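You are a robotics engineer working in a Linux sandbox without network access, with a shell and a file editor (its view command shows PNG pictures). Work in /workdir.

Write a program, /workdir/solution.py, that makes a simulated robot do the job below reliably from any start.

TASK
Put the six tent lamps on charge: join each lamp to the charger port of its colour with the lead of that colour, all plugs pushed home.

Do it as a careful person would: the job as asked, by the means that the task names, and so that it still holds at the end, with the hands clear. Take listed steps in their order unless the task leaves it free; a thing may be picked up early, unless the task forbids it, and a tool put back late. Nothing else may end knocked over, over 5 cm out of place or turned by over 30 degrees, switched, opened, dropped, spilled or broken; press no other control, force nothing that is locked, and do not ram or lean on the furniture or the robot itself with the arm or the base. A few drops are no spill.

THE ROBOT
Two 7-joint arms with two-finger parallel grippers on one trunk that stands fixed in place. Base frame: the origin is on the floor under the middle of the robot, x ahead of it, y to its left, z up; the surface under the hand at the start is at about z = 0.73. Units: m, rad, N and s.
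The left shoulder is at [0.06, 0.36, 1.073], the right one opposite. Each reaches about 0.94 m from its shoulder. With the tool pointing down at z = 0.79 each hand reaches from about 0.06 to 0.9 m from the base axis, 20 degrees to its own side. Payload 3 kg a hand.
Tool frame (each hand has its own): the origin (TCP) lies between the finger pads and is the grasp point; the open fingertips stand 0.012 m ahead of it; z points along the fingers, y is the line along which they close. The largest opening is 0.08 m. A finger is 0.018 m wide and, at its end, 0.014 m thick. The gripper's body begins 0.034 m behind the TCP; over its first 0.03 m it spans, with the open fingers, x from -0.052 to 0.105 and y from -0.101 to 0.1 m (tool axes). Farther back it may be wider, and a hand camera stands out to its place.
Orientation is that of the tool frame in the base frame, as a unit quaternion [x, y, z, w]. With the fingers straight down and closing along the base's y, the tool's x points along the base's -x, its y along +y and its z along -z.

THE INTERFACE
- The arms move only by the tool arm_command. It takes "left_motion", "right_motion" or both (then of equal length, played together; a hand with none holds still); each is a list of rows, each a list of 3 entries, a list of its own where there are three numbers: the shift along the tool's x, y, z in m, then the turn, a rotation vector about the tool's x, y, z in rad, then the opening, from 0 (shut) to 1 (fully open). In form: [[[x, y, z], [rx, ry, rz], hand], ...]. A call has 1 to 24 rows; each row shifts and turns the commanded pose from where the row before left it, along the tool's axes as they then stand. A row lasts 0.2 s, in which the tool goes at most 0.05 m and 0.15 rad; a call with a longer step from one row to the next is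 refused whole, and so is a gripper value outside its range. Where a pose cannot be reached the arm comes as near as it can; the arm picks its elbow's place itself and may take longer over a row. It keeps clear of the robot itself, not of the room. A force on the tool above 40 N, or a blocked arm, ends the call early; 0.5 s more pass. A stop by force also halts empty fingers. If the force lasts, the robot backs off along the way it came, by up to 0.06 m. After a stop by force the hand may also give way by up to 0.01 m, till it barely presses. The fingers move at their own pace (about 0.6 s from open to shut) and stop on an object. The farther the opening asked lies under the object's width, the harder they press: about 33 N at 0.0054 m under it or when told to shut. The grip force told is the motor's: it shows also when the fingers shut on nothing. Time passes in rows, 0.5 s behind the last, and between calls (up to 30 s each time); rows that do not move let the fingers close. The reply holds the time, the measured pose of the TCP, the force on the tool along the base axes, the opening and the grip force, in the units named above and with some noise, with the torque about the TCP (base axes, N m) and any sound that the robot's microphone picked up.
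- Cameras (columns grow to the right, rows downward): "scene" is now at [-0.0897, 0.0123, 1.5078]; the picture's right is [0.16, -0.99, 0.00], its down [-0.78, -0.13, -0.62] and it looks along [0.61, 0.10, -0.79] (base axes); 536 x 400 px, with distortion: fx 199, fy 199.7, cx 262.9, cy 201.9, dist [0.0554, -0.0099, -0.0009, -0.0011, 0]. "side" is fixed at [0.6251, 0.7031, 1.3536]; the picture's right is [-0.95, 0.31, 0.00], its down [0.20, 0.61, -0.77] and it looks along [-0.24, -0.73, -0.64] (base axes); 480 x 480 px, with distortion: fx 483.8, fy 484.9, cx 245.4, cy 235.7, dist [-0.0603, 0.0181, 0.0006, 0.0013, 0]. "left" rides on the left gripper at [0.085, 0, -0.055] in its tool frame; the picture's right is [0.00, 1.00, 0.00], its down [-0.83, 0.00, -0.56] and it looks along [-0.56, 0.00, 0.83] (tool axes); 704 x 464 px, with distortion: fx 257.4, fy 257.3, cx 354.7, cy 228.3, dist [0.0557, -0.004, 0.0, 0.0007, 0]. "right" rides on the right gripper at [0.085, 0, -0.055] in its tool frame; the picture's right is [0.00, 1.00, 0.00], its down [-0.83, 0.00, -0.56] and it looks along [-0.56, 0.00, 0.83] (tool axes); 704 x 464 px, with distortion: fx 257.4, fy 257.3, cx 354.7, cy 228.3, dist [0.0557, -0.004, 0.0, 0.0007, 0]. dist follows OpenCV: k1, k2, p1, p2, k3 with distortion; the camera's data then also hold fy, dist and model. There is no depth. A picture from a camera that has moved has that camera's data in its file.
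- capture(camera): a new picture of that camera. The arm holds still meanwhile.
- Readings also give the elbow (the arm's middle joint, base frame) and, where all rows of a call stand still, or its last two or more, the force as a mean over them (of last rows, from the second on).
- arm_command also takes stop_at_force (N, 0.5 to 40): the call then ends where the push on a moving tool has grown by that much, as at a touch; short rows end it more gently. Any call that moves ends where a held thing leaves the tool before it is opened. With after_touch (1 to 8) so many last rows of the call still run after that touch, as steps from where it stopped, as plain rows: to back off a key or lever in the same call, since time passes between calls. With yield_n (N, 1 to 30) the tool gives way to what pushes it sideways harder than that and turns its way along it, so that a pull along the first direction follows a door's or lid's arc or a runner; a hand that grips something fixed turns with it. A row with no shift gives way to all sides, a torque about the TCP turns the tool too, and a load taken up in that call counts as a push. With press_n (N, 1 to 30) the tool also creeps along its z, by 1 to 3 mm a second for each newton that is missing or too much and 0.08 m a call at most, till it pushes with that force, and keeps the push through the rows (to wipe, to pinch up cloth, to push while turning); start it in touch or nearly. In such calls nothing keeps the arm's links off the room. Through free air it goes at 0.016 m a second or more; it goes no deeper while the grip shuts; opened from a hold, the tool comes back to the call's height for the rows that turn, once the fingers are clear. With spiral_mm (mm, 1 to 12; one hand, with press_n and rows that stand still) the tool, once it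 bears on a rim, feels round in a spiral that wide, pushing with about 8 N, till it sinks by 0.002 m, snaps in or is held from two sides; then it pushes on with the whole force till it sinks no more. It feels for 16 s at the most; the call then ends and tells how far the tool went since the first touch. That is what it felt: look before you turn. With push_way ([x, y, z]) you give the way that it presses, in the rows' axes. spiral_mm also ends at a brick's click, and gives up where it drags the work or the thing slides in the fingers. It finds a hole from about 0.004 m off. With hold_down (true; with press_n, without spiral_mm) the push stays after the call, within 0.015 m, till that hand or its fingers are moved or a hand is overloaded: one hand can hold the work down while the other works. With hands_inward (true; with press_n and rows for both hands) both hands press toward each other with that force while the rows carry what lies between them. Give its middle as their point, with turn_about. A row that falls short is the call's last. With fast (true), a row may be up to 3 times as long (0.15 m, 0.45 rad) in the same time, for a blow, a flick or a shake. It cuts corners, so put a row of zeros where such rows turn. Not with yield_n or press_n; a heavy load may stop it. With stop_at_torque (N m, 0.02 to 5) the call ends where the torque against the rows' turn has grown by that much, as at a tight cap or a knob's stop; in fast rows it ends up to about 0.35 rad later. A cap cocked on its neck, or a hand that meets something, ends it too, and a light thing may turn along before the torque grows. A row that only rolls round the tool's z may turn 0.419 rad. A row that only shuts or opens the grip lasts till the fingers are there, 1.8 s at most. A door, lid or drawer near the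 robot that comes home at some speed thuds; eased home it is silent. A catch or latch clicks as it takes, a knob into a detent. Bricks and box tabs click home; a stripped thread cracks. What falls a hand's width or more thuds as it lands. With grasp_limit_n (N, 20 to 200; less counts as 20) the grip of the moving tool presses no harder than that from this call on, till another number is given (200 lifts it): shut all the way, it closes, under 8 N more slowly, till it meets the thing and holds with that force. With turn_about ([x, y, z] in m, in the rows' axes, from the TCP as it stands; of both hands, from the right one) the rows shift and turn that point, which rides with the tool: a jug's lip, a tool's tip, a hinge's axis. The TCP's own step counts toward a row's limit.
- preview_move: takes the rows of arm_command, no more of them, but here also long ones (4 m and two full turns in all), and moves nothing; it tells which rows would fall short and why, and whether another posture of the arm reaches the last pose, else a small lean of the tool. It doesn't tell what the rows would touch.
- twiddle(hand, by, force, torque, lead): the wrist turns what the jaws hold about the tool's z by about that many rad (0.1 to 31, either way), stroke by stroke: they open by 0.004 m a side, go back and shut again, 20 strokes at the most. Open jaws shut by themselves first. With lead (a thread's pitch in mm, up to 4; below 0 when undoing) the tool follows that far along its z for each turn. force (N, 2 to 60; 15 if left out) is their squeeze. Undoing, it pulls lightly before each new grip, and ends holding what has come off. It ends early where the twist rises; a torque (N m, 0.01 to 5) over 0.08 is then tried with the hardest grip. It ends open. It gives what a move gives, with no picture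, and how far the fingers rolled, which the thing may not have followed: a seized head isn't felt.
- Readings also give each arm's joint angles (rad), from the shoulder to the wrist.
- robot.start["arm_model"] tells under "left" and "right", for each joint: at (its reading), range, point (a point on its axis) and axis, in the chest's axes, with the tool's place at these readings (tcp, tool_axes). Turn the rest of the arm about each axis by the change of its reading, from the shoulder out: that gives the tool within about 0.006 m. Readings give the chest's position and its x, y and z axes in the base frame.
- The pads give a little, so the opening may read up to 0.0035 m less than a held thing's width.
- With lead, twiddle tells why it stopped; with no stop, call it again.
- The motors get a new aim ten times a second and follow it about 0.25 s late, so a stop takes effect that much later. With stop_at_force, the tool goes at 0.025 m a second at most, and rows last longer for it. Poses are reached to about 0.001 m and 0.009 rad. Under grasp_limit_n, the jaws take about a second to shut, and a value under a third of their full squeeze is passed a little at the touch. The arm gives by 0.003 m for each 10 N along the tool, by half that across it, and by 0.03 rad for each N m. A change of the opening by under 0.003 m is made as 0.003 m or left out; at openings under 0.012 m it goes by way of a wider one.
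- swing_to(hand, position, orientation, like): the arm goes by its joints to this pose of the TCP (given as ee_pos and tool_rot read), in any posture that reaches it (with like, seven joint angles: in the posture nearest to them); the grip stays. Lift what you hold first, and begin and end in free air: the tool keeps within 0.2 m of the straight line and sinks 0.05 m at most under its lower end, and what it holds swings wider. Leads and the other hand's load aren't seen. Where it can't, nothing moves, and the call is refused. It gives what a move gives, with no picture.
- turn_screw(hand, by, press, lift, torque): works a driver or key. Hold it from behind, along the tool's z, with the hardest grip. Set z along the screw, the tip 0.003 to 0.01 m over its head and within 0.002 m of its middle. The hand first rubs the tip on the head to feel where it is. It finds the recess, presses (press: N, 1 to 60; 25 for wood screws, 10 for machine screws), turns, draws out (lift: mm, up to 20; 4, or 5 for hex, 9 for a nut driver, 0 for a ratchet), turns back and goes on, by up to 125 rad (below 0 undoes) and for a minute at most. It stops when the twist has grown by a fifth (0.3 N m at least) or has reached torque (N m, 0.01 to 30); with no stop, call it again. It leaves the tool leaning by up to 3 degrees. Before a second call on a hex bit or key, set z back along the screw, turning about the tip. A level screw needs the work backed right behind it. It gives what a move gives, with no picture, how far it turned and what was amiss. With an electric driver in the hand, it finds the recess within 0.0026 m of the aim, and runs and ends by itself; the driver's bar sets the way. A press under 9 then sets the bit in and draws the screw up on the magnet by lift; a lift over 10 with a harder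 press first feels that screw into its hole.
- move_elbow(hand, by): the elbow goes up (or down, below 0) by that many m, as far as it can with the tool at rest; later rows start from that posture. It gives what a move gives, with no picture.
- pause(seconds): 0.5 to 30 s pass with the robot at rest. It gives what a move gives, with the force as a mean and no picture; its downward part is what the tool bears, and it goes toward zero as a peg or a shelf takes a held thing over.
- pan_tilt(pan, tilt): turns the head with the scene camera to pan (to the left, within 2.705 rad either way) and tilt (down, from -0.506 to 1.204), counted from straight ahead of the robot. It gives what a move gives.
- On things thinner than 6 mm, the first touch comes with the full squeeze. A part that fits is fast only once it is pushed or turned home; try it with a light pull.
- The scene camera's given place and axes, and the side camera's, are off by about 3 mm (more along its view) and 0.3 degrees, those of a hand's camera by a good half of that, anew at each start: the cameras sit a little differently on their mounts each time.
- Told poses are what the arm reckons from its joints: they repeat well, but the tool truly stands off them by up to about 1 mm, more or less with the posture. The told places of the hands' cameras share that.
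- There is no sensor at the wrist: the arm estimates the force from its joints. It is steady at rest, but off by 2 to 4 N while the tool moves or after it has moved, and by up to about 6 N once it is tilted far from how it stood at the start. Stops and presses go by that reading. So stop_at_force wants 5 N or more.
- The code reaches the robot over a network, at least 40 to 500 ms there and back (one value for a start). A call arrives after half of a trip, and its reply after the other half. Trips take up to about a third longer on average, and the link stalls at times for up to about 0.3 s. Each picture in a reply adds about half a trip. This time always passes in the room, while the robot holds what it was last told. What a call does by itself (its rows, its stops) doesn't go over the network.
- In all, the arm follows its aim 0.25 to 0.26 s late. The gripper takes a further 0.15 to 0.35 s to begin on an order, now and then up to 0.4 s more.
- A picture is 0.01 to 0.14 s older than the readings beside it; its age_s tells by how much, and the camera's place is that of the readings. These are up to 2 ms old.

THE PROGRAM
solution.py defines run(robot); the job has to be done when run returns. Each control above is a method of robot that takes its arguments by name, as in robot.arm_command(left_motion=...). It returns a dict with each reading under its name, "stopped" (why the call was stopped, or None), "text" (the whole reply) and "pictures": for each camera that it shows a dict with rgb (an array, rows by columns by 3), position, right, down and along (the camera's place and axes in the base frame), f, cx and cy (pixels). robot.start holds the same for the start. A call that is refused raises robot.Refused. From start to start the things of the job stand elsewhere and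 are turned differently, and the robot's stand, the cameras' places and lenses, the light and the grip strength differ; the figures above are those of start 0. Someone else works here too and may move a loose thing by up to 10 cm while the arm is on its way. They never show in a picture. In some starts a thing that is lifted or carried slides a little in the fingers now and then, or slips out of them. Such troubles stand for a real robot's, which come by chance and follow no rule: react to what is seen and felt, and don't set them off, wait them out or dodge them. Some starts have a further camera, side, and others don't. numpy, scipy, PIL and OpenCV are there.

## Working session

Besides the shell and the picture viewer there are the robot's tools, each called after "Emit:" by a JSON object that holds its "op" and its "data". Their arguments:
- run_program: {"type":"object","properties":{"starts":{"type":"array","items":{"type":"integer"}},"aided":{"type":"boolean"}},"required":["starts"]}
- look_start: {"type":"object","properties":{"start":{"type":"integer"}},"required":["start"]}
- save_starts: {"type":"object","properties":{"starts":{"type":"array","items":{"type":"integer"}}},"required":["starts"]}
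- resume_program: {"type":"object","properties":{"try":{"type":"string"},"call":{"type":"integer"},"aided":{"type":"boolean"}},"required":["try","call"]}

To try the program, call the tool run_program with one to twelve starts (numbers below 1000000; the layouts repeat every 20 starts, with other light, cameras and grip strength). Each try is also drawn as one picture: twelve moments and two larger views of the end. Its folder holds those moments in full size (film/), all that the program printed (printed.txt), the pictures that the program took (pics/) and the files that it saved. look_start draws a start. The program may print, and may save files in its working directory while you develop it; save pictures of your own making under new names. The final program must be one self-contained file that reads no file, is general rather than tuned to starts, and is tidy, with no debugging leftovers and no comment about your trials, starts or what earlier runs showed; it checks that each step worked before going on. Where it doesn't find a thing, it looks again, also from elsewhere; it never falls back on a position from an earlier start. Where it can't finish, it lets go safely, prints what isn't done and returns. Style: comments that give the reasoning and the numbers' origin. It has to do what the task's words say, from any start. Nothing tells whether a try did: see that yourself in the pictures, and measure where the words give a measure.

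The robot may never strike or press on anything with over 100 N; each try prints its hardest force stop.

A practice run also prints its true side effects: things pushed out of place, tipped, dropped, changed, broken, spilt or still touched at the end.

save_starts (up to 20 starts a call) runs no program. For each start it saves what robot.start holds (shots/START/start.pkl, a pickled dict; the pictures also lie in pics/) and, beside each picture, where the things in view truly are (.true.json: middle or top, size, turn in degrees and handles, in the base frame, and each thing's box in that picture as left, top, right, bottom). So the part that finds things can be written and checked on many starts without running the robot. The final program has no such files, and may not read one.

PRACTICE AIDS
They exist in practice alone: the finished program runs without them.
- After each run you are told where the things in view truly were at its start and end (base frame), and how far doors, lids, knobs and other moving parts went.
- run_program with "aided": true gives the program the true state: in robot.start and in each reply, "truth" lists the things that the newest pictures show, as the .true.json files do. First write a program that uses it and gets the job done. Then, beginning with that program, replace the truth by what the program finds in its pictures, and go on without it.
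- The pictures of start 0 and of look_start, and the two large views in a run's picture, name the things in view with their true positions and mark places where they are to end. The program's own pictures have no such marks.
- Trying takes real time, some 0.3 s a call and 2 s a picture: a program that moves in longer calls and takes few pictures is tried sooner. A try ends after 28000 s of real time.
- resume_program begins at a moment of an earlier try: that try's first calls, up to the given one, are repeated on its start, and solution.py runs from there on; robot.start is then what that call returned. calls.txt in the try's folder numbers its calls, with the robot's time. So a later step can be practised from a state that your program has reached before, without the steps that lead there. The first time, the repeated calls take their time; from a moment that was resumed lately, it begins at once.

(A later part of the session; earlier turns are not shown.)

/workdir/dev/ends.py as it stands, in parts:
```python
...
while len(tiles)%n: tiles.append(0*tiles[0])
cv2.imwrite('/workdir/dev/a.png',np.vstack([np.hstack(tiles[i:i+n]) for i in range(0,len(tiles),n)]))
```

Emit:
{"op": "run_program", "data": {"starts": [112,113,114,115,116,117,118,119,122,128,130,146]}}

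```text
start 112: the program ran to its end; ended at 739 s after 400 calls; force stops 0; side effects: none; picture: runs/030_start112/film.png
truly, at the start (base frame, m): red lead middle [0.497, -0.262, 0.733]; red plug middle [0.473, -0.13, 0.736], turned 122.0 degrees; red plug middle [0.507, -0.128, 0.736], turned 59.0 degrees; yellow lead middle [0.32, 0.203, 0.732]; yellow plug middle [0.341, 0.071, 0.736], turned 174.0 degrees; yellow plug middle [0.373, 0.08, 0.736], turned -176.0 degrees; green lead middle [0.353, -0.258, 0.733]; green plug middle [0.353, -0.123, 0.736], turned 74.0 degrees; green plug middle [0.387, -0.128, 0.736], turned 22.0 degrees; blue lead middle [0.509, 0.195, 0.733]; blue plug middle [0.487, 0.063, 0.736], turned 102.0 degrees; blue plug middle [0.521, 0.062, 0.736], turned 68.0 degrees; orange lead middle [0.416, -0.178, 0.733]; orange plug middle [0.384, -0.048, 0.736], turned -172.0 degrees; orange plug middle [0.417, -0.058, 0.736], turned -7.0 degrees; white lead middle [0.433, 0.17, 0.733]
truly, at the end (base frame, m): red lead middle [0.598, 0.207, 0.856]; red plug middle [0.58, 0.054, 0.814], turned 0.0 degrees; red plug middle [0.579, 0.312, 0.838], turned 180.0 degrees; yellow lead middle [0.628, 0.103, 0.852]; yellow plug middle [0.579, 0.24, 0.838], turned -2.0 degrees; yellow plug middle [0.58, -0.018, 0.814], turned -179.0 degrees; green lead middle [0.64, 0.136, 0.811]; green plug middle [0.581, 0.168, 0.838], turned 180.0 degrees; green plug middle [0.58, 0.09, 0.814], turned 0.0 degrees; blue lead middle [0.608, -0.107, 0.836]; blue plug middle [0.58, 0.018, 0.814], turned -179.0 degrees; blue plug middle [0.58, -0.168, 0.838], turned 1.0 degrees; orange lead middle [0.633, -0.172, 0.815]; orange plug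 middle [0.58, -0.09, 0.814], turned 1.0 degrees; orange plug middle [0.58, -0.24, 0.838], turned 2.0 degrees; white lead middle [0.635, -0.172, 0.838]
All six lamps are on charge.

start 113: the program ran to its end; ended at 785 s after 422 calls; force stops 0; side effects: none; picture: runs/030_start113/film.png
truly, at the start (base frame, m): red lead middle [0.534, -0.111, 0.733]; red plug middle [0.528, 0.023, 0.736], turned 114.0 degrees; red plug middle [0.562, 0.02, 0.736], turned 51.0 degrees; yellow lead middle [0.475, 0.315, 0.735]; yellow plug middle [0.396, 0.207, 0.736], turned 144.0 degrees; yellow plug middle [0.426, 0.19, 0.737], turned -120.0 degrees; green lead middle [0.394, -0.035, 0.733]; green plug middle [0.391, 0.1, 0.736], turned 75.0 degrees; green plug middle [0.425, 0.096, 0.736], turned 103.0 degrees; blue lead middle [0.541, 0.29, 0.733]; blue plug middle [0.53, 0.157, 0.736], turned -47.0 degrees; blue plug middle [0.564, 0.157, 0.736], turned 90.0 degrees; orange lead middle [0.476, -0.099, 0.733]; orange plug middle [0.45, 0.033, 0.736], turned 101.0 degrees; orange plug middle [0.484, 0.035, 0.736], turned 139.0 degrees; white lead middle [0.479, 0.292, 0.734]
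truly, at the end (base frame, m): red lead middle [0.67, 0.298, 0.842]; red plug middle [0.63, 0.154, 0.814], turned 1.0 degrees; red plug middle [0.631, 0.411, 0.838], turned -180.0 degrees; yellow lead middle [0.676, 0.224, 0.836]; yellow plug middle [0.63, 0.082, 0.814], turned -180.0 degrees; yellow plug middle [0.63, 0.34, 0.838], turned 1.0 degrees; green lead middle [0.69, 0.232, 0.815]; green plug middle [0.63, 0.19, 0.814], turned 2.0 degrees; green plug middle [0.63, 0.268, 0.838], turned 180.0 degrees; blue lead middle [0.682, 0.002, 0.851]; blue plug middle [0.631, 0.118, 0.814], turned -180.0 degrees; blue plug middle [0.63, -0.068, 0.838], turned -1.0 degrees; orange lead middle [0.682, -0.08, 0.815]; orange plug middle [0.63, 0.01, 0.814], turned 1.0 degrees; orange plug middle [0.63, -0.14, 0.838], turned -179.0 degrees; white lead middle [0.672, -0.093, 0.837]
white lead: the plug is not where it was
All six lamps are on charge.

start 114: the program ran to its end; ended at 885 s after 429 calls; force stops 0; side effects: none; picture: runs/030_start114/film.png
truly, at the start (base frame, m): red lead middle [0.557, -0.07, 0.733]; red plug middle [0.531, 0.061, 0.736], turned 122.0 degrees; red plug middle [0.565, 0.063, 0.736], turned 60.0 degrees; yellow lead middle [0.37, 0.271, 0.732]; yellow plug middle [0.379, 0.137, 0.736], turned 145.0 degrees; yellow plug middle [0.412, 0.144, 0.736], turned 173.0 degrees; green lead middle [0.396, -0.072, 0.733]; green plug middle [0.378, 0.061, 0.736], turned 82.0 degrees; green plug middle [0.412, 0.061, 0.736], turned 110.0 degrees; blue lead middle [0.548, 0.357, 0.733]; blue plug middle [0.531, 0.223, 0.736], turned 106.0 degrees; blue plug middle [0.565, 0.223, 0.736], turned 71.0 degrees; orange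 lead middle [0.473, -0.075, 0.733]; orange plug middle [0.458, 0.059, 0.736], turned 96.0 degrees; orange plug middle [0.492, 0.058, 0.736], turned 134.0 degrees; white lead middle [0.507, 0.284, 0.733]
truly, at the end (base frame, m): red lead middle [0.667, 0.307, 0.838]; red plug middle [0.63, 0.154, 0.814], turned 1.0 degrees; red plug middle [0.63, 0.411, 0.838], turned -179.0 degrees; yellow lead middle [0.668, 0.223, 0.84]; yellow plug middle [0.63, 0.339, 0.838], turned -1.0 degrees; yellow plug middle [0.63, 0.082, 0.814], turned -179.0 degrees; green lead middle [0.697, 0.224, 0.808]; green plug middle [0.63, 0.19, 0.814], turned 0.0 degrees; green plug middle [0.63, 0.267, 0.838], turned -89.0 degrees; blue lead middle [0.704, 0.034, 0.829]; blue plug middle [0.63, 0.118, 0.814], turned -90.0 degrees; blue plug middle [0.63, -0.068, 0.838], turned -180.0 degrees; orange lead middle [0.701, -0.063, 0.817]; orange plug middle [0.63, 0.01, 0.814], turned 0.0 degrees; orange plug middle [0.63, -0.14, 0.838], turned -179.0 degrees; white lead middle [0.686, -0.088, 0.851]
blue lead: something is under the fingers
All six lamps are on charge.

start 115: the program ran to its end; ended at 827 s after 395 calls; force stops 0; side effects: none; picture: runs/030_start115/film.png
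truly, at the start (base frame, m): red lead middle [0.517, -0.168, 0.733]; red plug middle [0.485, -0.043, 0.736], turned 158.0 degrees; red plug middle [0.518, -0.032, 0.736], turned 84.0 degrees; yellow lead middle [0.331, 0.209, 0.733]; yellow plug middle [0.342, 0.076, 0.736], turned 119.0 degrees; yellow plug middle [0.375, 0.083, 0.736], turned 150.0 degrees; green lead middle [0.372, -0.305, 0.733]; green plug middle [0.363, -0.171, 0.736], turned 78.0 degrees; green plug middle [0.397, -0.173, 0.736], turned 106.0 degrees; blue lead middle [0.488, 0.181, 0.733]; blue plug middle [0.478, 0.047, 0.736], turned 108.0 degrees; blue plug middle [0.512, 0.049, 0.736], turned 74.0 degrees; orange lead middle [0.447, -0.153, 0.733]; orange plug middle [0.397, -0.028, 0.736], turned 112.0 degrees; orange plug middle [0.429, -0.02, 0.736], turned 150.0 degrees; white lead middle [0.417, 0.181, 0.733]
truly, at the end (base frame, m): red lead middle [0.591, 0.201, 0.852]; red plug middle [0.581, 0.054, 0.814], turned 0.0 degrees; red plug middle [0.58, 0.312, 0.838], turned -178.0 degrees; yellow lead middle [0.617, 0.133, 0.833]; yellow plug middle [0.58, -0.018, 0.814], turned -179.0 degrees; yellow plug middle [0.58, 0.24, 0.838], turned 1.0 degrees; green lead middle [0.642, 0.143, 0.81]; green plug middle [0.58, 0.168, 0.838], turned -180.0 degrees; green plug middle [0.58, 0.09, 0.814], turned 0.0 degrees; blue lead middle [0.631, -0.097, 0.852]; blue plug middle [0.58, 0.018, 0.814], turned 180.0 degrees; blue plug middle [0.58, -0.168, 0.838], turned 1.0 degrees; orange lead middle [0.633, -0.176, 0.814]; orange plug middle [0.58, -0.09, 0.814], turned -1.0 degrees; orange plug middle [0.581, -0.24, 0.839], turned -90.0 degrees; white lead middle [0.625, -0.198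, 0.838]
All six lamps are on charge.

start 116: the program ran to its end; ended at 1065 s after 530 calls; force stops 0; side effects: none; picture: runs/030_start116/film.png
truly, at the start (base frame, m): red lead middle [0.605, -0.196, 0.733]; red plug middle [0.591, -0.065, 0.736], turned 119.0 degrees; red plug middle [0.625, -0.062, 0.736], turned 78.0 degrees; yellow lead middle [0.473, 0.09, 0.733]; yellow plug middle [0.429, -0.037, 0.736], turned 79.0 degrees; yellow plug middle [0.462, -0.044, 0.736], turned 126.0 degrees; green lead middle [0.485, -0.24, 0.733]; green plug middle [0.432, -0.116, 0.736], turned 96.0 degrees; green plug middle [0.465, -0.107, 0.736], turned 125.0 degrees; blue lead middle [0.592, 0.165, 0.733]; blue plug middle [0.586, 0.03, 0.736], turned 109.0 degrees; blue plug middle [0.62, 0.033, 0.736], turned 75.0 degrees; orange lead middle [0.539, -0.318, 0.734]; orange plug middle [0.514, -0.205, 0.736], turned -61.0 degrees; orange plug middle [0.543, -0.188, 0.736], turned 65.0 degrees; white lead middle [0.538, 0.135, 0.733]
truly, at the end (base frame, m): red lead middle [0.702, 0.162, 0.859]; red plug middle [0.688, -0.005, 0.814], turned 0.0 degrees; red plug middle [0.68, 0.262, 0.838], turned 180.0 degrees; yellow lead middle [0.751, 0.051, 0.839]; yellow plug middle [0.688, -0.077, 0.814], turned 180.0 degrees; yellow plug middle [0.68, 0.191, 0.838], turned 1.0 degrees; green lead middle [0.742, 0.097, 0.817]; green plug middle [0.689, 0.031, 0.814], turned 1.0 degrees; green plug middle [0.68, 0.118, 0.838], turned -180.0 degrees; blue lead middle [0.737, -0.152, 0.853]; blue plug middle [0.688, -0.041, 0.814], turned 179.0 degrees; blue plug middle [0.68, -0.218, 0.838], turned -1.0 degrees; orange lead middle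 [0.663, -0.198, 0.816]; orange plug middle [0.687, -0.149, 0.814], turned 1.0 degrees; orange plug middle [0.582, -0.239, 0.741], turned -175.0 degrees; white lead middle [0.734, -0.229, 0.824]
Not done: no plug in the orange lamp.

start 117: the program ran to its end; ended at 726 s after 408 calls; force stops 0; side effects: none; picture: runs/030_start117/film.png
truly, at the start (base frame, m): red lead middle [0.527, -0.004, 0.734]; red plug middle [0.533, 0.132, 0.736], turned -101.0 degrees; red plug middle [0.564, 0.121, 0.736], turned -171.0 degrees; yellow lead middle [0.427, 0.364, 0.733]; yellow plug middle [0.396, 0.234, 0.736], turned -63.0 degrees; yellow plug middle [0.429, 0.229, 0.736], turned 88.0 degrees; green lead middle [0.437, -0.096, 0.733]; green plug middle [0.384, 0.027, 0.736], turned 98.0 degrees; green plug middle [0.416, 0.037, 0.736], turned 125.0 degrees; blue lead middle [0.567, 0.343, 0.733]; blue plug middle [0.536, 0.218, 0.736], turned 37.0 degrees; blue plug middle [0.568, 0.206, 0.736], turned 78.0 degrees; orange lead middle [0.504, -0.002, 0.733]; orange plug middle [0.445, 0.122, 0.736], turned 58.0 degrees; orange plug middle [0.474, 0.123, 0.736], turned 109.0 degrees; white lead middle [0.481, 0.342, 0.733]
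truly, at the end (base frame, m): red lead middle [0.662, 0.359, 0.835]; red plug middle [0.631, 0.204, 0.814], turned 0.0 degrees; red plug middle [0.63, 0.462, 0.838], turned -180.0 degrees; yellow lead middle [0.684, 0.252, 0.82]; yellow plug middle [0.631, 0.132, 0.814], turned -180.0 degrees; yellow plug middle [0.631, 0.389, 0.838], turned -2.0 degrees; green lead middle [0.694, 0.273, 0.815]; green plug middle [0.63, 0.24, 0.814], turned 1.0 degrees; green plug middle [0.629, 0.317, 0.838], turned -180.0 degrees; blue lead middle [0.648, 0.033, 0.828]; blue plug middle [0.63, 0.168, 0.814], turned 180.0 degrees; blue plug middle [0.631, -0.018, 0.838], turned 0.0 degrees; orange lead middle [0.696, -0.017, 0.819]; orange plug middle [0.63, 0.06, 0.814], turned 0.0 degrees; orange plug middle [0.63, -0.09, 0.838], turned -90.0 degrees; white lead middle [0.658, -0.068, 0.848]
white lead: the plug is not where it was
All six lamps are on charge.

start 118: the program ran to its end; ended at 785 s after 384 calls; force stops 0; side effects: none; picture: runs/030_start118/film.png
truly, at the start (base frame, m): red lead middle [0.539, -0.136, 0.733]; red plug middle [0.534, 0.0, 0.736], turned 138.0 degrees; red plug middle [0.565, -0.008, 0.736], turned -160.0 degrees; yellow lead middle [0.39, 0.35, 0.733]; yellow plug middle [0.408, 0.217, 0.736], turned 106.0 degrees; yellow plug middle [0.44, 0.226, 0.736], turned 152.0 degrees; green lead middle [0.479, -0.151, 0.734]; green plug middle [0.402, -0.041, 0.737], turned -64.0 degrees; green plug middle [0.432, -0.025, 0.736], turned -45.0 degrees; blue lead middle [0.526, 0.277, 0.733]; blue plug middle [0.532, 0.142, 0.736], turned 114.0 degrees; blue plug middle [0.565, 0.148, 0.736], turned 80.0 degrees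; orange lead middle [0.461, -0.052, 0.733]; orange plug middle [0.468, 0.082, 0.736], turned -18.0 degrees; orange plug middle [0.501, 0.076, 0.736], turned -5.0 degrees; white lead middle [0.471, 0.283, 0.733]
truly, at the end (base frame, m): red lead middle [0.682, 0.293, 0.85]; red plug middle [0.63, 0.412, 0.838], turned 180.0 degrees; red plug middle [0.63, 0.154, 0.814], turned 0.0 degrees; yellow lead middle [0.688, 0.204, 0.823]; yellow plug middle [0.63, 0.082, 0.814], turned -180.0 degrees; yellow plug middle [0.631, 0.341, 0.838], turned 0.0 degrees; green lead middle [0.693, 0.248, 0.815]; green plug middle [0.63, 0.19, 0.814], turned 1.0 degrees; green plug middle [0.63, 0.268, 0.838], turned 180.0 degrees; blue lead middle [0.684, 0.005, 0.853]; blue plug middle [0.63, 0.118, 0.814], turned -180.0 degrees; blue plug middle [0.63, -0.068, 0.838], turned 0.0 degrees; orange lead middle [0.691, -0.048, 0.819]; orange plug middle [0.631, 0.01, 0.814], turned 180.0 degrees; orange plug middle [0.63, -0.139, 0.838], turned 0.0 degrees; white lead middle [0.666, -0.103, 0.817]
All six lamps are on charge.

start 119: the program ran to its end; ended at 899 s after 482 calls; force stops 1, the hardest at 40 N; side effects: none; picture: runs/030_start119/film.png
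truly, at the start (base frame, m): red lead middle [0.561, -0.09, 0.733]; red plug middle [0.543, 0.043, 0.736], turned -115.0 degrees; red plug middle [0.577, 0.044, 0.736], turned 91.0 degrees; yellow lead middle [0.454, 0.302, 0.733]; yellow plug middle [0.397, 0.187, 0.736], turned 163.0 degrees; yellow plug middle [0.427, 0.166, 0.736], turned 159.0 degrees; green lead middle [0.479, -0.178, 0.734]; green plug middle [0.396, -0.072, 0.736], turned -56.0 degrees; green plug middle [0.424, -0.057, 0.737], turned -61.0 degrees; blue lead middle [0.528, 0.29, 0.733]; blue plug middle [0.528, 0.156, 0.736], turned 6.0 degrees; blue plug middle [0.563, 0.16, 0.736], turned 42.0 degrees; orange lead middle [0.451, -0.083, 0.733]; orange plug middle [0.463, 0.049, 0.736], turned -114.0 degrees; orange plug middle [0.496, 0.044, 0.736], turned 77.0 degrees; white lead middle [0.487, 0.294, 0.736]
truly, at the end (base frame, m): red lead middle [0.676, 0.294, 0.843]; red plug middle [0.63, 0.154, 0.814], turned 1.0 degrees; red plug middle [0.63, 0.412, 0.838], turned -179.0 degrees; yellow lead middle [0.651, 0.252, 0.852]; yellow plug middle [0.626, 0.34, 0.839], turned -88.0 degrees; yellow plug middle [0.63, 0.082, 0.814], turned -180.0 degrees; green lead middle [0.689, 0.233, 0.815]; green plug middle [0.63, 0.19, 0.814], turned 1.0 degrees; green plug middle [0.63, 0.268, 0.838], turned 180.0 degrees; blue lead middle [0.66, -0.007, 0.839]; blue plug middle [0.63, 0.118, 0.814], turned 180.0 degrees; blue plug middle [0.629, -0.067, 0.838], turned 0.0 degrees; orange lead middle [0.699, -0.062, 0.814]; orange plug middle [0.63, 0.01, 0.814], turned 0.0 degrees; orange plug middle [0.63, -0.14, 0.838], turned 180.0 degrees; white lead middle [0.693, -0.084, 0.822]
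yellow lead: the port was not felt
Not done: the plug in the yellow lamp has not snapped home.

start 122: the program ran to its end; ended at 832 s after 467 calls; force stops 0; side effects: none; picture: runs/030_start122/film.png
truly, at the start (base frame, m): red lead middle [0.708, -0.139, 0.733]; red plug middle [0.681, -0.008, 0.736], turned 123.0 degrees; red plug middle [0.715, -0.005, 0.736], turned 60.0 degrees; yellow lead middle [0.57, 0.231, 0.733]; yellow plug middle [0.55, 0.099, 0.736], turned -124.0 degrees; yellow plug middle [0.584, 0.097, 0.736], turned 91.0 degrees; green lead middle [0.578, -0.179, 0.734]; green plug middle [0.532, -0.052, 0.736], turned 101.0 degrees; green plug middle [0.564, -0.048, 0.736], turned 76.0 degrees; blue lead middle [0.696, 0.242, 0.733]; blue plug middle [0.679, 0.109, 0.736], turned -93.0 degrees; blue plug middle [0.713, 0.109, 0.736], turned -80.0 degrees; orange lead middle [0.558, -0.198, 0.733]; orange plug middle [0.622, -0.081, 0.737], turned -119.0 degrees; orange plug middle [0.65, -0.1, 0.736], turned 27.0 degrees; white lead middle [0.585, 0.292, 0.734]
truly, at the end (base frame, m): red lead middle [0.844, 0.219, 0.83]; red plug middle [0.775, 0.097, 0.814], turned -91.0 degrees; red plug middle [0.779, 0.362, 0.838], turned 0.0 degrees; yellow lead middle [0.839, 0.153, 0.829]; yellow plug middle [0.776, 0.025, 0.814], turned 180.0 degrees; yellow plug middle [0.78, 0.29, 0.838], turned 1.0 degrees; green lead middle [0.859, 0.173, 0.832]; green plug middle [0.779, 0.218, 0.838], turned -180.0 degrees; green plug middle [0.774, 0.133, 0.814], turned 0.0 degrees; blue lead middle [0.833, -0.042, 0.854]; blue plug middle [0.776, 0.061, 0.814], turned 179.0 degrees; blue plug middle [0.78,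 -0.117, 0.838], turned 0.0 degrees; orange lead middle [0.858, -0.109, 0.842]; orange plug middle [0.777, -0.047, 0.814], turned 0.0 degrees; orange plug middle [0.78, -0.19, 0.838], turned 180.0 degrees; white lead middle [0.812, -0.162, 0.822]
green lead: something is under the fingers
green lead: something is under the fingers
All six lamps are on charge.

start 128: the program ran to its end; ended at 843 s after 482 calls; force stops 1, the hardest at 40 N; side effects: none; picture: runs/030_start128/film.png
truly, at the start (base frame, m): red lead middle [0.703, -0.188, 0.733]; red plug middle [0.686, -0.058, 0.736], turned 122.0 degrees; red plug middle [0.72, -0.053, 0.736], turned 76.0 degrees; yellow lead middle [0.529, 0.186, 0.733]; yellow plug middle [0.529, 0.052, 0.736], turned 98.0 degrees; yellow plug middle [0.563, 0.056, 0.736], turned 145.0 degrees; green lead middle [0.595, -0.26, 0.733]; green plug middle [0.558, -0.131, 0.736], turned 91.0 degrees; green plug middle [0.592, -0.126, 0.736], turned 113.0 degrees; blue lead middle [0.678, 0.18, 0.733]; blue plug middle [0.686, 0.046, 0.736], turned 115.0 degrees; blue plug middle [0.719, 0.052, 0.736], turned 81.0 degrees; orange lead middle [0.612, -0.177, 0.733]; orange plug middle [0.593, -0.048, 0.736], turned 30.0 degrees; orange plug middle [0.627, -0.046, 0.736], turned 86.0 degrees; white lead middle [0.581, 0.239, 0.733]
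truly, at the end (base frame, m): red lead middle [0.834, 0.157, 0.844]; red plug middle [0.78, 0.054, 0.814], turned 0.0 degrees; red plug middle [0.779, 0.311, 0.838], turned -180.0 degrees; yellow lead middle [0.845, 0.111, 0.827]; yellow plug middle [0.78, -0.018, 0.814], turned 180.0 degrees; yellow plug middle [0.781, 0.239, 0.838], turned 0.0 degrees; green lead middle [0.836, 0.143, 0.809]; green plug middle [0.779, 0.168, 0.838], turned 180.0 degrees; green plug middle [0.78, 0.09, 0.814], turned 0.0 degrees; blue lead middle [0.827, -0.067, 0.855]; blue plug middle [0.78, 0.018, 0.814], turned 180.0 degrees; blue plug middle [0.78, -0.169, 0.838], turned -3.0 degrees; orange lead middle [0.835, -0.186, 0.808]; orange plug middle [0.78, -0.09, 0.814], turned 0.0 degrees; orange plug middle [0.781, -0.24, 0.838], turned -91.0 degrees; white lead middle [0.81, -0.205, 0.835]
All six lamps are on charge.

start 130: the program ran to its end; ended at 1074 s after 580 calls; force stops 0; side effects: none; picture: runs/030_start130/film.png
truly, at the start (base frame, m): red lead middle [0.496, -0.142, 0.733]; red plug middle [0.479, -0.009, 0.736], turned -111.0 degrees; red plug middle [0.513, -0.009, 0.736], turned -64.0 degrees; yellow lead middle [0.3, 0.304, 0.732]; yellow plug middle [0.336, 0.176, 0.736], turned 103.0 degrees; yellow plug middle [0.366, 0.187, 0.736], turned -76.0 degrees; green lead middle [0.354, -0.161, 0.733]; green plug middle [0.333, -0.028, 0.736], turned 83.0 degrees; green plug middle [0.367, -0.027, 0.736], turned 111.0 degrees; blue lead middle [0.496, 0.242, 0.733]; blue plug middle [0.479, 0.109, 0.736], turned -93.0 degrees; blue plug middle [0.513, 0.109, 0.736], turned -80.0 degrees; orange lead middle [0.435, -0.099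, 0.733]; orange plug middle [0.414, 0.034, 0.736], turned 99.0 degrees; orange plug middle [0.448, 0.035, 0.736], turned 137.0 degrees; white lead middle [0.348, 0.226, 0.734]
truly, at the end (base frame, m): red lead middle [0.619, 0.245, 0.838]; red plug middle [0.578, 0.112, 0.814], turned 1.0 degrees; red plug middle [0.58, 0.361, 0.838], turned -180.0 degrees; yellow lead middle [0.622, 0.179, 0.839]; yellow plug middle [0.574, 0.04, 0.814], turned -180.0 degrees; yellow plug middle [0.58, 0.29, 0.838], turned 0.0 degrees; green lead middle [0.627, 0.182, 0.812]; green plug middle [0.581, 0.148, 0.814], turned 0.0 degrees; green plug middle [0.58, 0.218, 0.838], turned -179.0 degrees; blue lead middle [0.629, -0.002, 0.825]; blue plug middle [0.58, -0.118, 0.838], turned 0.0 degrees; blue plug middle [0.576, 0.076, 0.814], turned -89.0 degrees; orange lead middle [0.623, -0.123, 0.822]; orange plug middle [0.569, -0.032, 0.814], turned 0.0 degrees; orange plug middle [0.578, -0.191, 0.839], turned 177.0 degrees; white lead middle [0.571, -0.134, 0.824]
white lead: the jaws closed on the wrong width
yellow lead: something is under the fingers
yellow lead: something is under the fingers
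yellow lead: something is under the fingers
Not done: the plug in the orange lamp has not snapped home.

start 146: the program ran to its end; ended at 796 s after 410 calls; force stops 0; side effects: none; picture: runs/030_start146/film.png
truly, at the start (base frame, m): red lead middle [0.641, -0.142, 0.733]; red plug middle [0.64, -0.009, 0.736], turned 115.0 degrees; red plug middle [0.672, -0.012, 0.736], turned 156.0 degrees; yellow lead middle [0.507, 0.137, 0.733]; yellow plug middle [0.486, 0.004, 0.736], turned 78.0 degrees; yellow plug middle [0.52, 0.003, 0.736], turned 119.0 degrees; green lead middle [0.565, -0.276, 0.733]; green plug middle [0.503, -0.155, 0.736], turned 111.0 degrees; green plug middle [0.536, -0.147, 0.736], turned -50.0 degrees; blue lead middle [0.62, 0.221, 0.733]; blue plug middle [0.636, 0.088, 0.736], turned -96.0 degrees; blue plug middle [0.669, 0.095, 0.736], turned 102.0 degrees; orange lead middle [0.598, -0.209, 0.734]; orange plug middle [0.565, -0.081, 0.736], turned -16.0 degrees; orange plug middle [0.598, -0.074, 0.736], turned -42.0 degrees; white lead middle [0.538, 0.145, 0.743]
truly, at the end (base frame, m): red lead middle [0.762, 0.216, 0.851]; red plug middle [0.73, 0.054, 0.814], turned 0.0 degrees; red plug middle [0.73, 0.312, 0.838], turned 179.0 degrees; yellow lead middle [0.78, 0.106, 0.822]; yellow plug middle [0.73, 0.24, 0.838], turned 0.0 degrees; yellow plug middle [0.73, -0.018, 0.814], turned -179.0 degrees; green lead middle [0.792, 0.131, 0.817]; green plug middle [0.73, 0.09, 0.814], turned 1.0 degrees; green plug middle [0.73, 0.168, 0.838], turned -180.0 degrees; blue lead middle [0.784, -0.094, 0.853]; blue plug middle [0.73, 0.018, 0.814], turned 180.0 degrees; blue plug middle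 [0.73, -0.168, 0.838], turned 0.0 degrees; orange lead middle [0.805, -0.153, 0.83]; orange plug middle [0.73, -0.09, 0.814], turned 0.0 degrees; orange plug middle [0.731, -0.241, 0.838], turned 179.0 degrees; white lead middle [0.785, -0.176, 0.825]
All six lamps are on charge.
```

```bash
cd /workdir; for s in 116 119 130; do echo $s; paste -d' ' <(grep capture runs/030_start$s/calls.txt | awk '{printf "%s@%d\n",$1,$2}') <(ls runs/030_start$s/pics/*.png | grep -v 000_ | xargs -n1 basename | sed 's/.png//; s/eft//; s/ight//') | tail -n +9 | tr '\n' ';'; echo; done
```

```text
116
14@28 017_r;17@33 021_r;27@58 034_r;42@79 054_l;43@80 055_r;45@84 058_r;48@89 061_r;53@100 068_r;68@122 087_l;69@123 088_r;71@139 091_r;74@144 094_r;83@166 106_r;98@189 123_l;99@189 124_r;101@194 126_r;104@199 130_r;110@214 137_r;125@238 154_l;126@238 155_r;128@253 158_l;131@259 161_l;141@284 173_l;156@306 189_l;157@306 190_r;159@312 192_l;162@317 196_l;168@331 202_l;183@356 219_l;184@356 220_r;186@369 222_r;198@395 236_l;199@395 237_r;201@407 239_l;213@432 252_l;214@432 253_r;216@446 256_l;219@452 259_l;230@479 271_l;245@501 287_l;246@501 288_r;248@507 290_r;251@513 293_r;257@527 300_r;272@550 315_l;273@550 316_r;275@561 319_r;285@583 329_r;290@591 335_l;291@592 336_r;293@600 338_r;297@611 342_r;299@614 344_r;310@642 356_r;325@665 372_l;326@665 373_r;340@701 388_r;355@725 403_l;356@725 404_r;371@761 420_r;386@784 436_l;387@784 437_r;401@819 452_r;416@844 467_l;417@844 468_r;419@848 470_l;420@849 471_r;422@853 473_l;423@854 474_r;438@889 490_r;446@909 499_r;461@934 514_l;462@934 515_r;464@942 517_r;467@947 520_r;478@977 532_r;493@1000 547_l;494@1001 548_r;496@1006 550_l;499@1011 554_l;505@1026 560_l;520@1050 575_l;521@1050 576_r;523@1054 578_l;524@1055 579_r;526@1059 581_l;527@1059 582_r;
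119
14@26 017_r;17@31 020_r;27@55 034_r;42@78 053_l;43@78 054_r;45@83 057_l;49@93 062_l;51@95 064_l;57@108 072_l;72@130 090_l;73@131 091_r;75@145 094_r;79@155 099_r;90@181 112_r;105@204 130_l;106@204 131_r;108@209 133_r;111@213 136_r;117@227 144_r;132@249 160_l;133@249 161_r;135@261 164_l;147@285 177_l;148@285 178_r;150@296 181_l;153@300 184_l;164@326 196_l;179@348 212_l;180@349 213_r;182@354 216_l;185@359 219_l;191@374 226_l;205@395 241_l;206@395 242_r;208@405 244_l;211@410 247_l;223@441 261_l;248@474 287_l;249@474 288_r;251@478 290_r;254@483 293_r;260@497 300_r;275@519 316_l;276@519 317_r;278@530 319_l;282@541 323_l;284@544 325_l;295@571 337_l;306@596 349_l;307@596 350_r;309@598 352_l;310@598 353_r;312@607 355_l;315@612 359_l;325@637 369_l;339@659 384_l;340@659 385_r;342@665 387_l;345@670 390_l;351@684 397_l;382@723 429_l;383@723 430_r;385@731 432_l;397@759 445_l;398@759 446_r;400@766 448_l;403@771 451_l;414@798 463_l;429@820 478_l;430@820 479_r;432@825 481_l;435@830 484_l;441@843 491_l;456@865 506_l;457@865 507_r;459@867 509_l;460@867 510_r;477@893 528_l;478@893 529_r;480@895 531_l;481@895 532_r;
130
14@26 017_l;17@31 021_l;28@56 036_l;43@78 054_l;44@78 055_r;46@83 058_l;49@88 061_l;55@101 069_l;69@123 086_l;70@123 087_r;72@138 090_r;75@143 093_r;86@171 107_r;101@192 124_l;102@192 125_r;104@197 128_l;107@202 131_l;113@216 138_l;133@245 160_l;134@246 161_r;136@247 164_l;137@248 165_r;151@281 181_l;166@303 197_l;167@303 198_r;181@338 214_l;196@361 230_l;197@361 231_r;199@366 234_r;202@371 237_r;208@385 243_r;222@407 258_l;223@407 260_r;225@422 262_l;229@433 267_l;240@459 279_l;255@481 294_l;256@481 295_r;258@487 298_r;261@492 301_r;267@507 307_r;270@511 310_r;273@515 314_r;304@552 346_l;305@552 347_r;307@567 349_r;314@579 357_l;315@579 358_r;317@581 360_l;318@581 361_r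;320@594 363_r;332@616 376_l;333@616 377_r;335@629 379_r;338@635 383_r;349@661 394_r;364@682 410_l;365@682 411_r;367@687 413_l;370@692 416_l;376@706 423_l;391@728 438_l;392@728 439_r;394@740 441_r;401@754 449_l;402@754 450_r;404@756 452_l;405@756 453_r;407@768 455_l;414@780 462_l;415@781 463_r;417@783 466_l;418@783 467_r;420@793 469_l;431@815 480_l;436@822 485_l;437@822 486_r;439@829 489_r;442@834 492_r;452@857 502_r;467@879 518_l;468@879 519_r;470@884 521_l;473@889 524_l;479@903 530_l;494@924 546_l;495@925 547_r;497@933 549_r;501@943 553_r;512@971 565_r;527@993 580_l;528@993 581_r;530@998 583_l;533@1003 586_l;539@1017 592_l;554@1040 608_l;555@1040 609_r;557@1043 611_l;558@1043 612_r;575@1068 629_l;576@1068 630_r;578@1070 632_l;579@1071 633_r;
```

View /workdir/runs/030_start116/film.png

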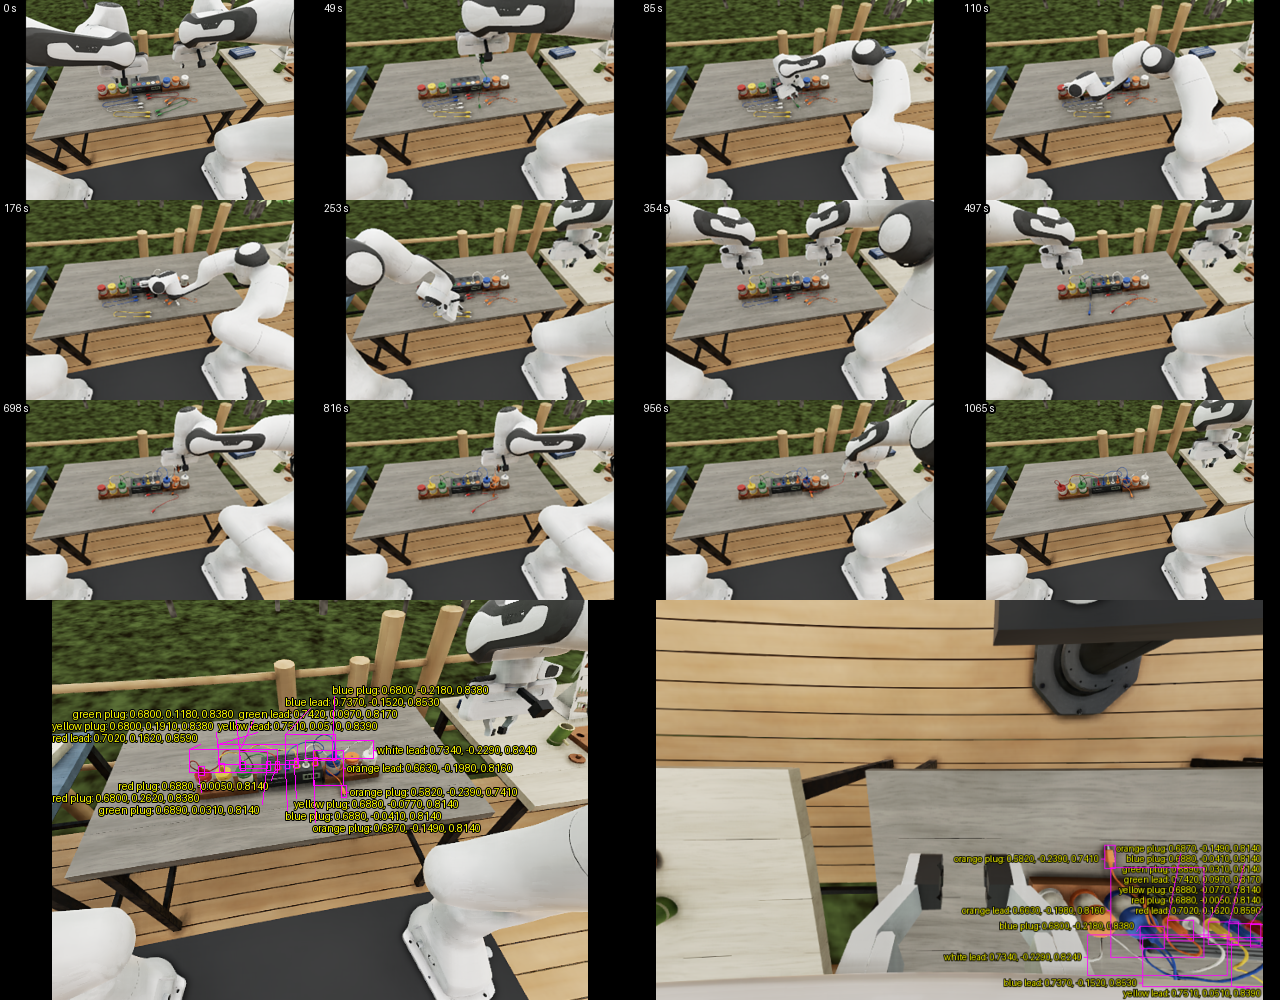

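```bash
cd /workdir; cat > dev/pm.py <<'E'
"""pm.py TRY cols x0,y0,x1,y1 scale names...: montage of a try's pictures."""
import sys,glob,cv2,numpy as np
d,cols,box,sc=sys.argv[1],int(sys.argv[2]),[int(v) for v in sys.argv[3].split(',')],float(sys.argv[4])
t=[]
for n in sys.argv[5:]:
    f=glob.glob(f'/workdir/runs/{d}/pics/{int(n):03d}_*.png')[0]
    im=cv2.resize(cv2.imread(f)[box[1]:box[3],box[0]:box[2]],None,fx=sc,fy=sc,interpolation=cv2.INTER_CUBIC)
    cv2.putText(im,f.split('/')[-1][:5],(5,20),0,0.7,(0,255,255),2); t.append(im)
while len(t)%cols: t.append(0*t[0])
cv2.imwrite('/workdir/dev/a.png',np.vstack([np.hstack(t[i:i+cols]) for i in range(0,len(t),cols)]))
E
python3 dev/pm.py 030_start116 4 180,60,600,400 1 316 336 373 404 437 468 471 515 520 532 548 576
```

```text
(no output)
```

View /workdir/dev/a.png

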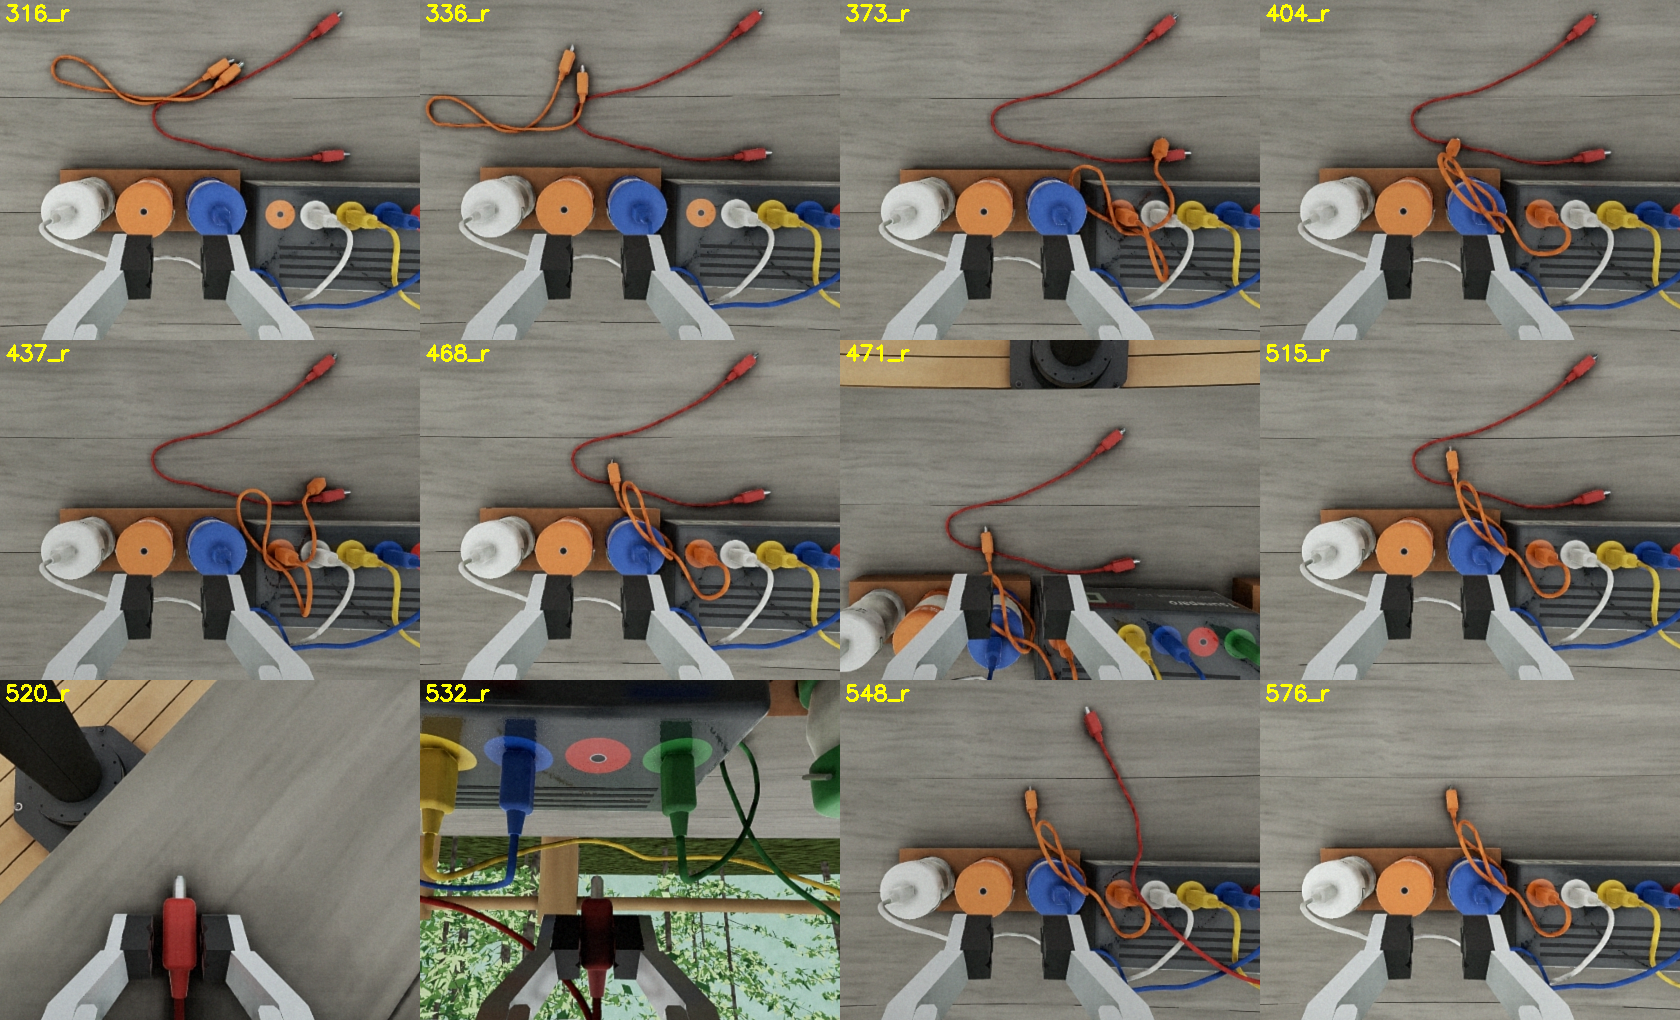

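```bash
cd /workdir; python3 dev/pm.py 030_start119 4 180,60,600,400 1 384 390 397 429 506 509 528 531; cp dev/a.png dev/b.png; python3 dev/pm.py 030_start130 4 180,60,600,400 1 295 301 307 310 314 347 612 630; python3 -c "
import cv2,numpy as np
cv2.imwrite('dev/a.png',np.vstack([cv2.imread('dev/b.png'),cv2.imread('dev/a.png')]))"; sed -n 351,381p runs/030_start119/calls.txt | awk '{printf "%s@%s ",$1,$2}'; echo;  sed -n 460,477p runs/030_start119/calls.txt | awk '{printf "%s@%s ",$1,$2}'; echo; sed -n 273,304p runs/030_start130/calls.txt | awk '{printf "%s@%s ",$1,$2}'; echo; sed -n 558,575p runs/030_start130/calls.txt | awk '{printf "%s@%s ",$1,$2}'
```

```text
351@684.3 352@685.7 353@687.8 354@690.0 355@690.9 356@691.7 357@692.5 358@693.4 359@694.4 360@696.2 361@697.6 362@698.5 363@699.3 364@700.1 365@701.0 366@701.8 367@702.6 368@704.1 369@704.9 370@706.1 371@707.0 372@707.8 373@708.6 374@709.5 375@710.3 376@712.0 377@713.7 378@715.3 379@720.3 380@722.3 381@723.5 
460@867.9 461@871.6 462@874.1 463@876.3 464@877.5 465@878.8 466@879.6 467@880.5 468@881.3 469@882.1 470@883.0 471@884.0 472@885.0 473@886.5 474@890.0 475@892.0 476@893.4 477@893.5 
273@515.5 274@516.8 275@519.0 276@521.2 277@522.0 278@522.9 279@523.7 280@524.5 281@525.4 282@526.6 283@527.6 284@528.9 285@529.7 286@530.5 287@531.4 288@532.2 289@533.0 290@534.1 291@534.9 292@536.0 293@536.8 294@537.6 295@538.5 296@539.4 297@540.2 298@541.4 299@542.5 300@543.9 301@548.2 302@549.9 303@551.9 304@552.0 
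558@1043.2 559@1046.1 560@1048.3 561@1050.4 562@1051.7 563@1052.7 564@1053.5 565@1054.4 566@1055.2 567@1056.0 568@1056.8 569@1057.9 570@1059.1 571@1060.6 572@1063.6 573@1065.8 574@1068.0 575@1068.1 
```

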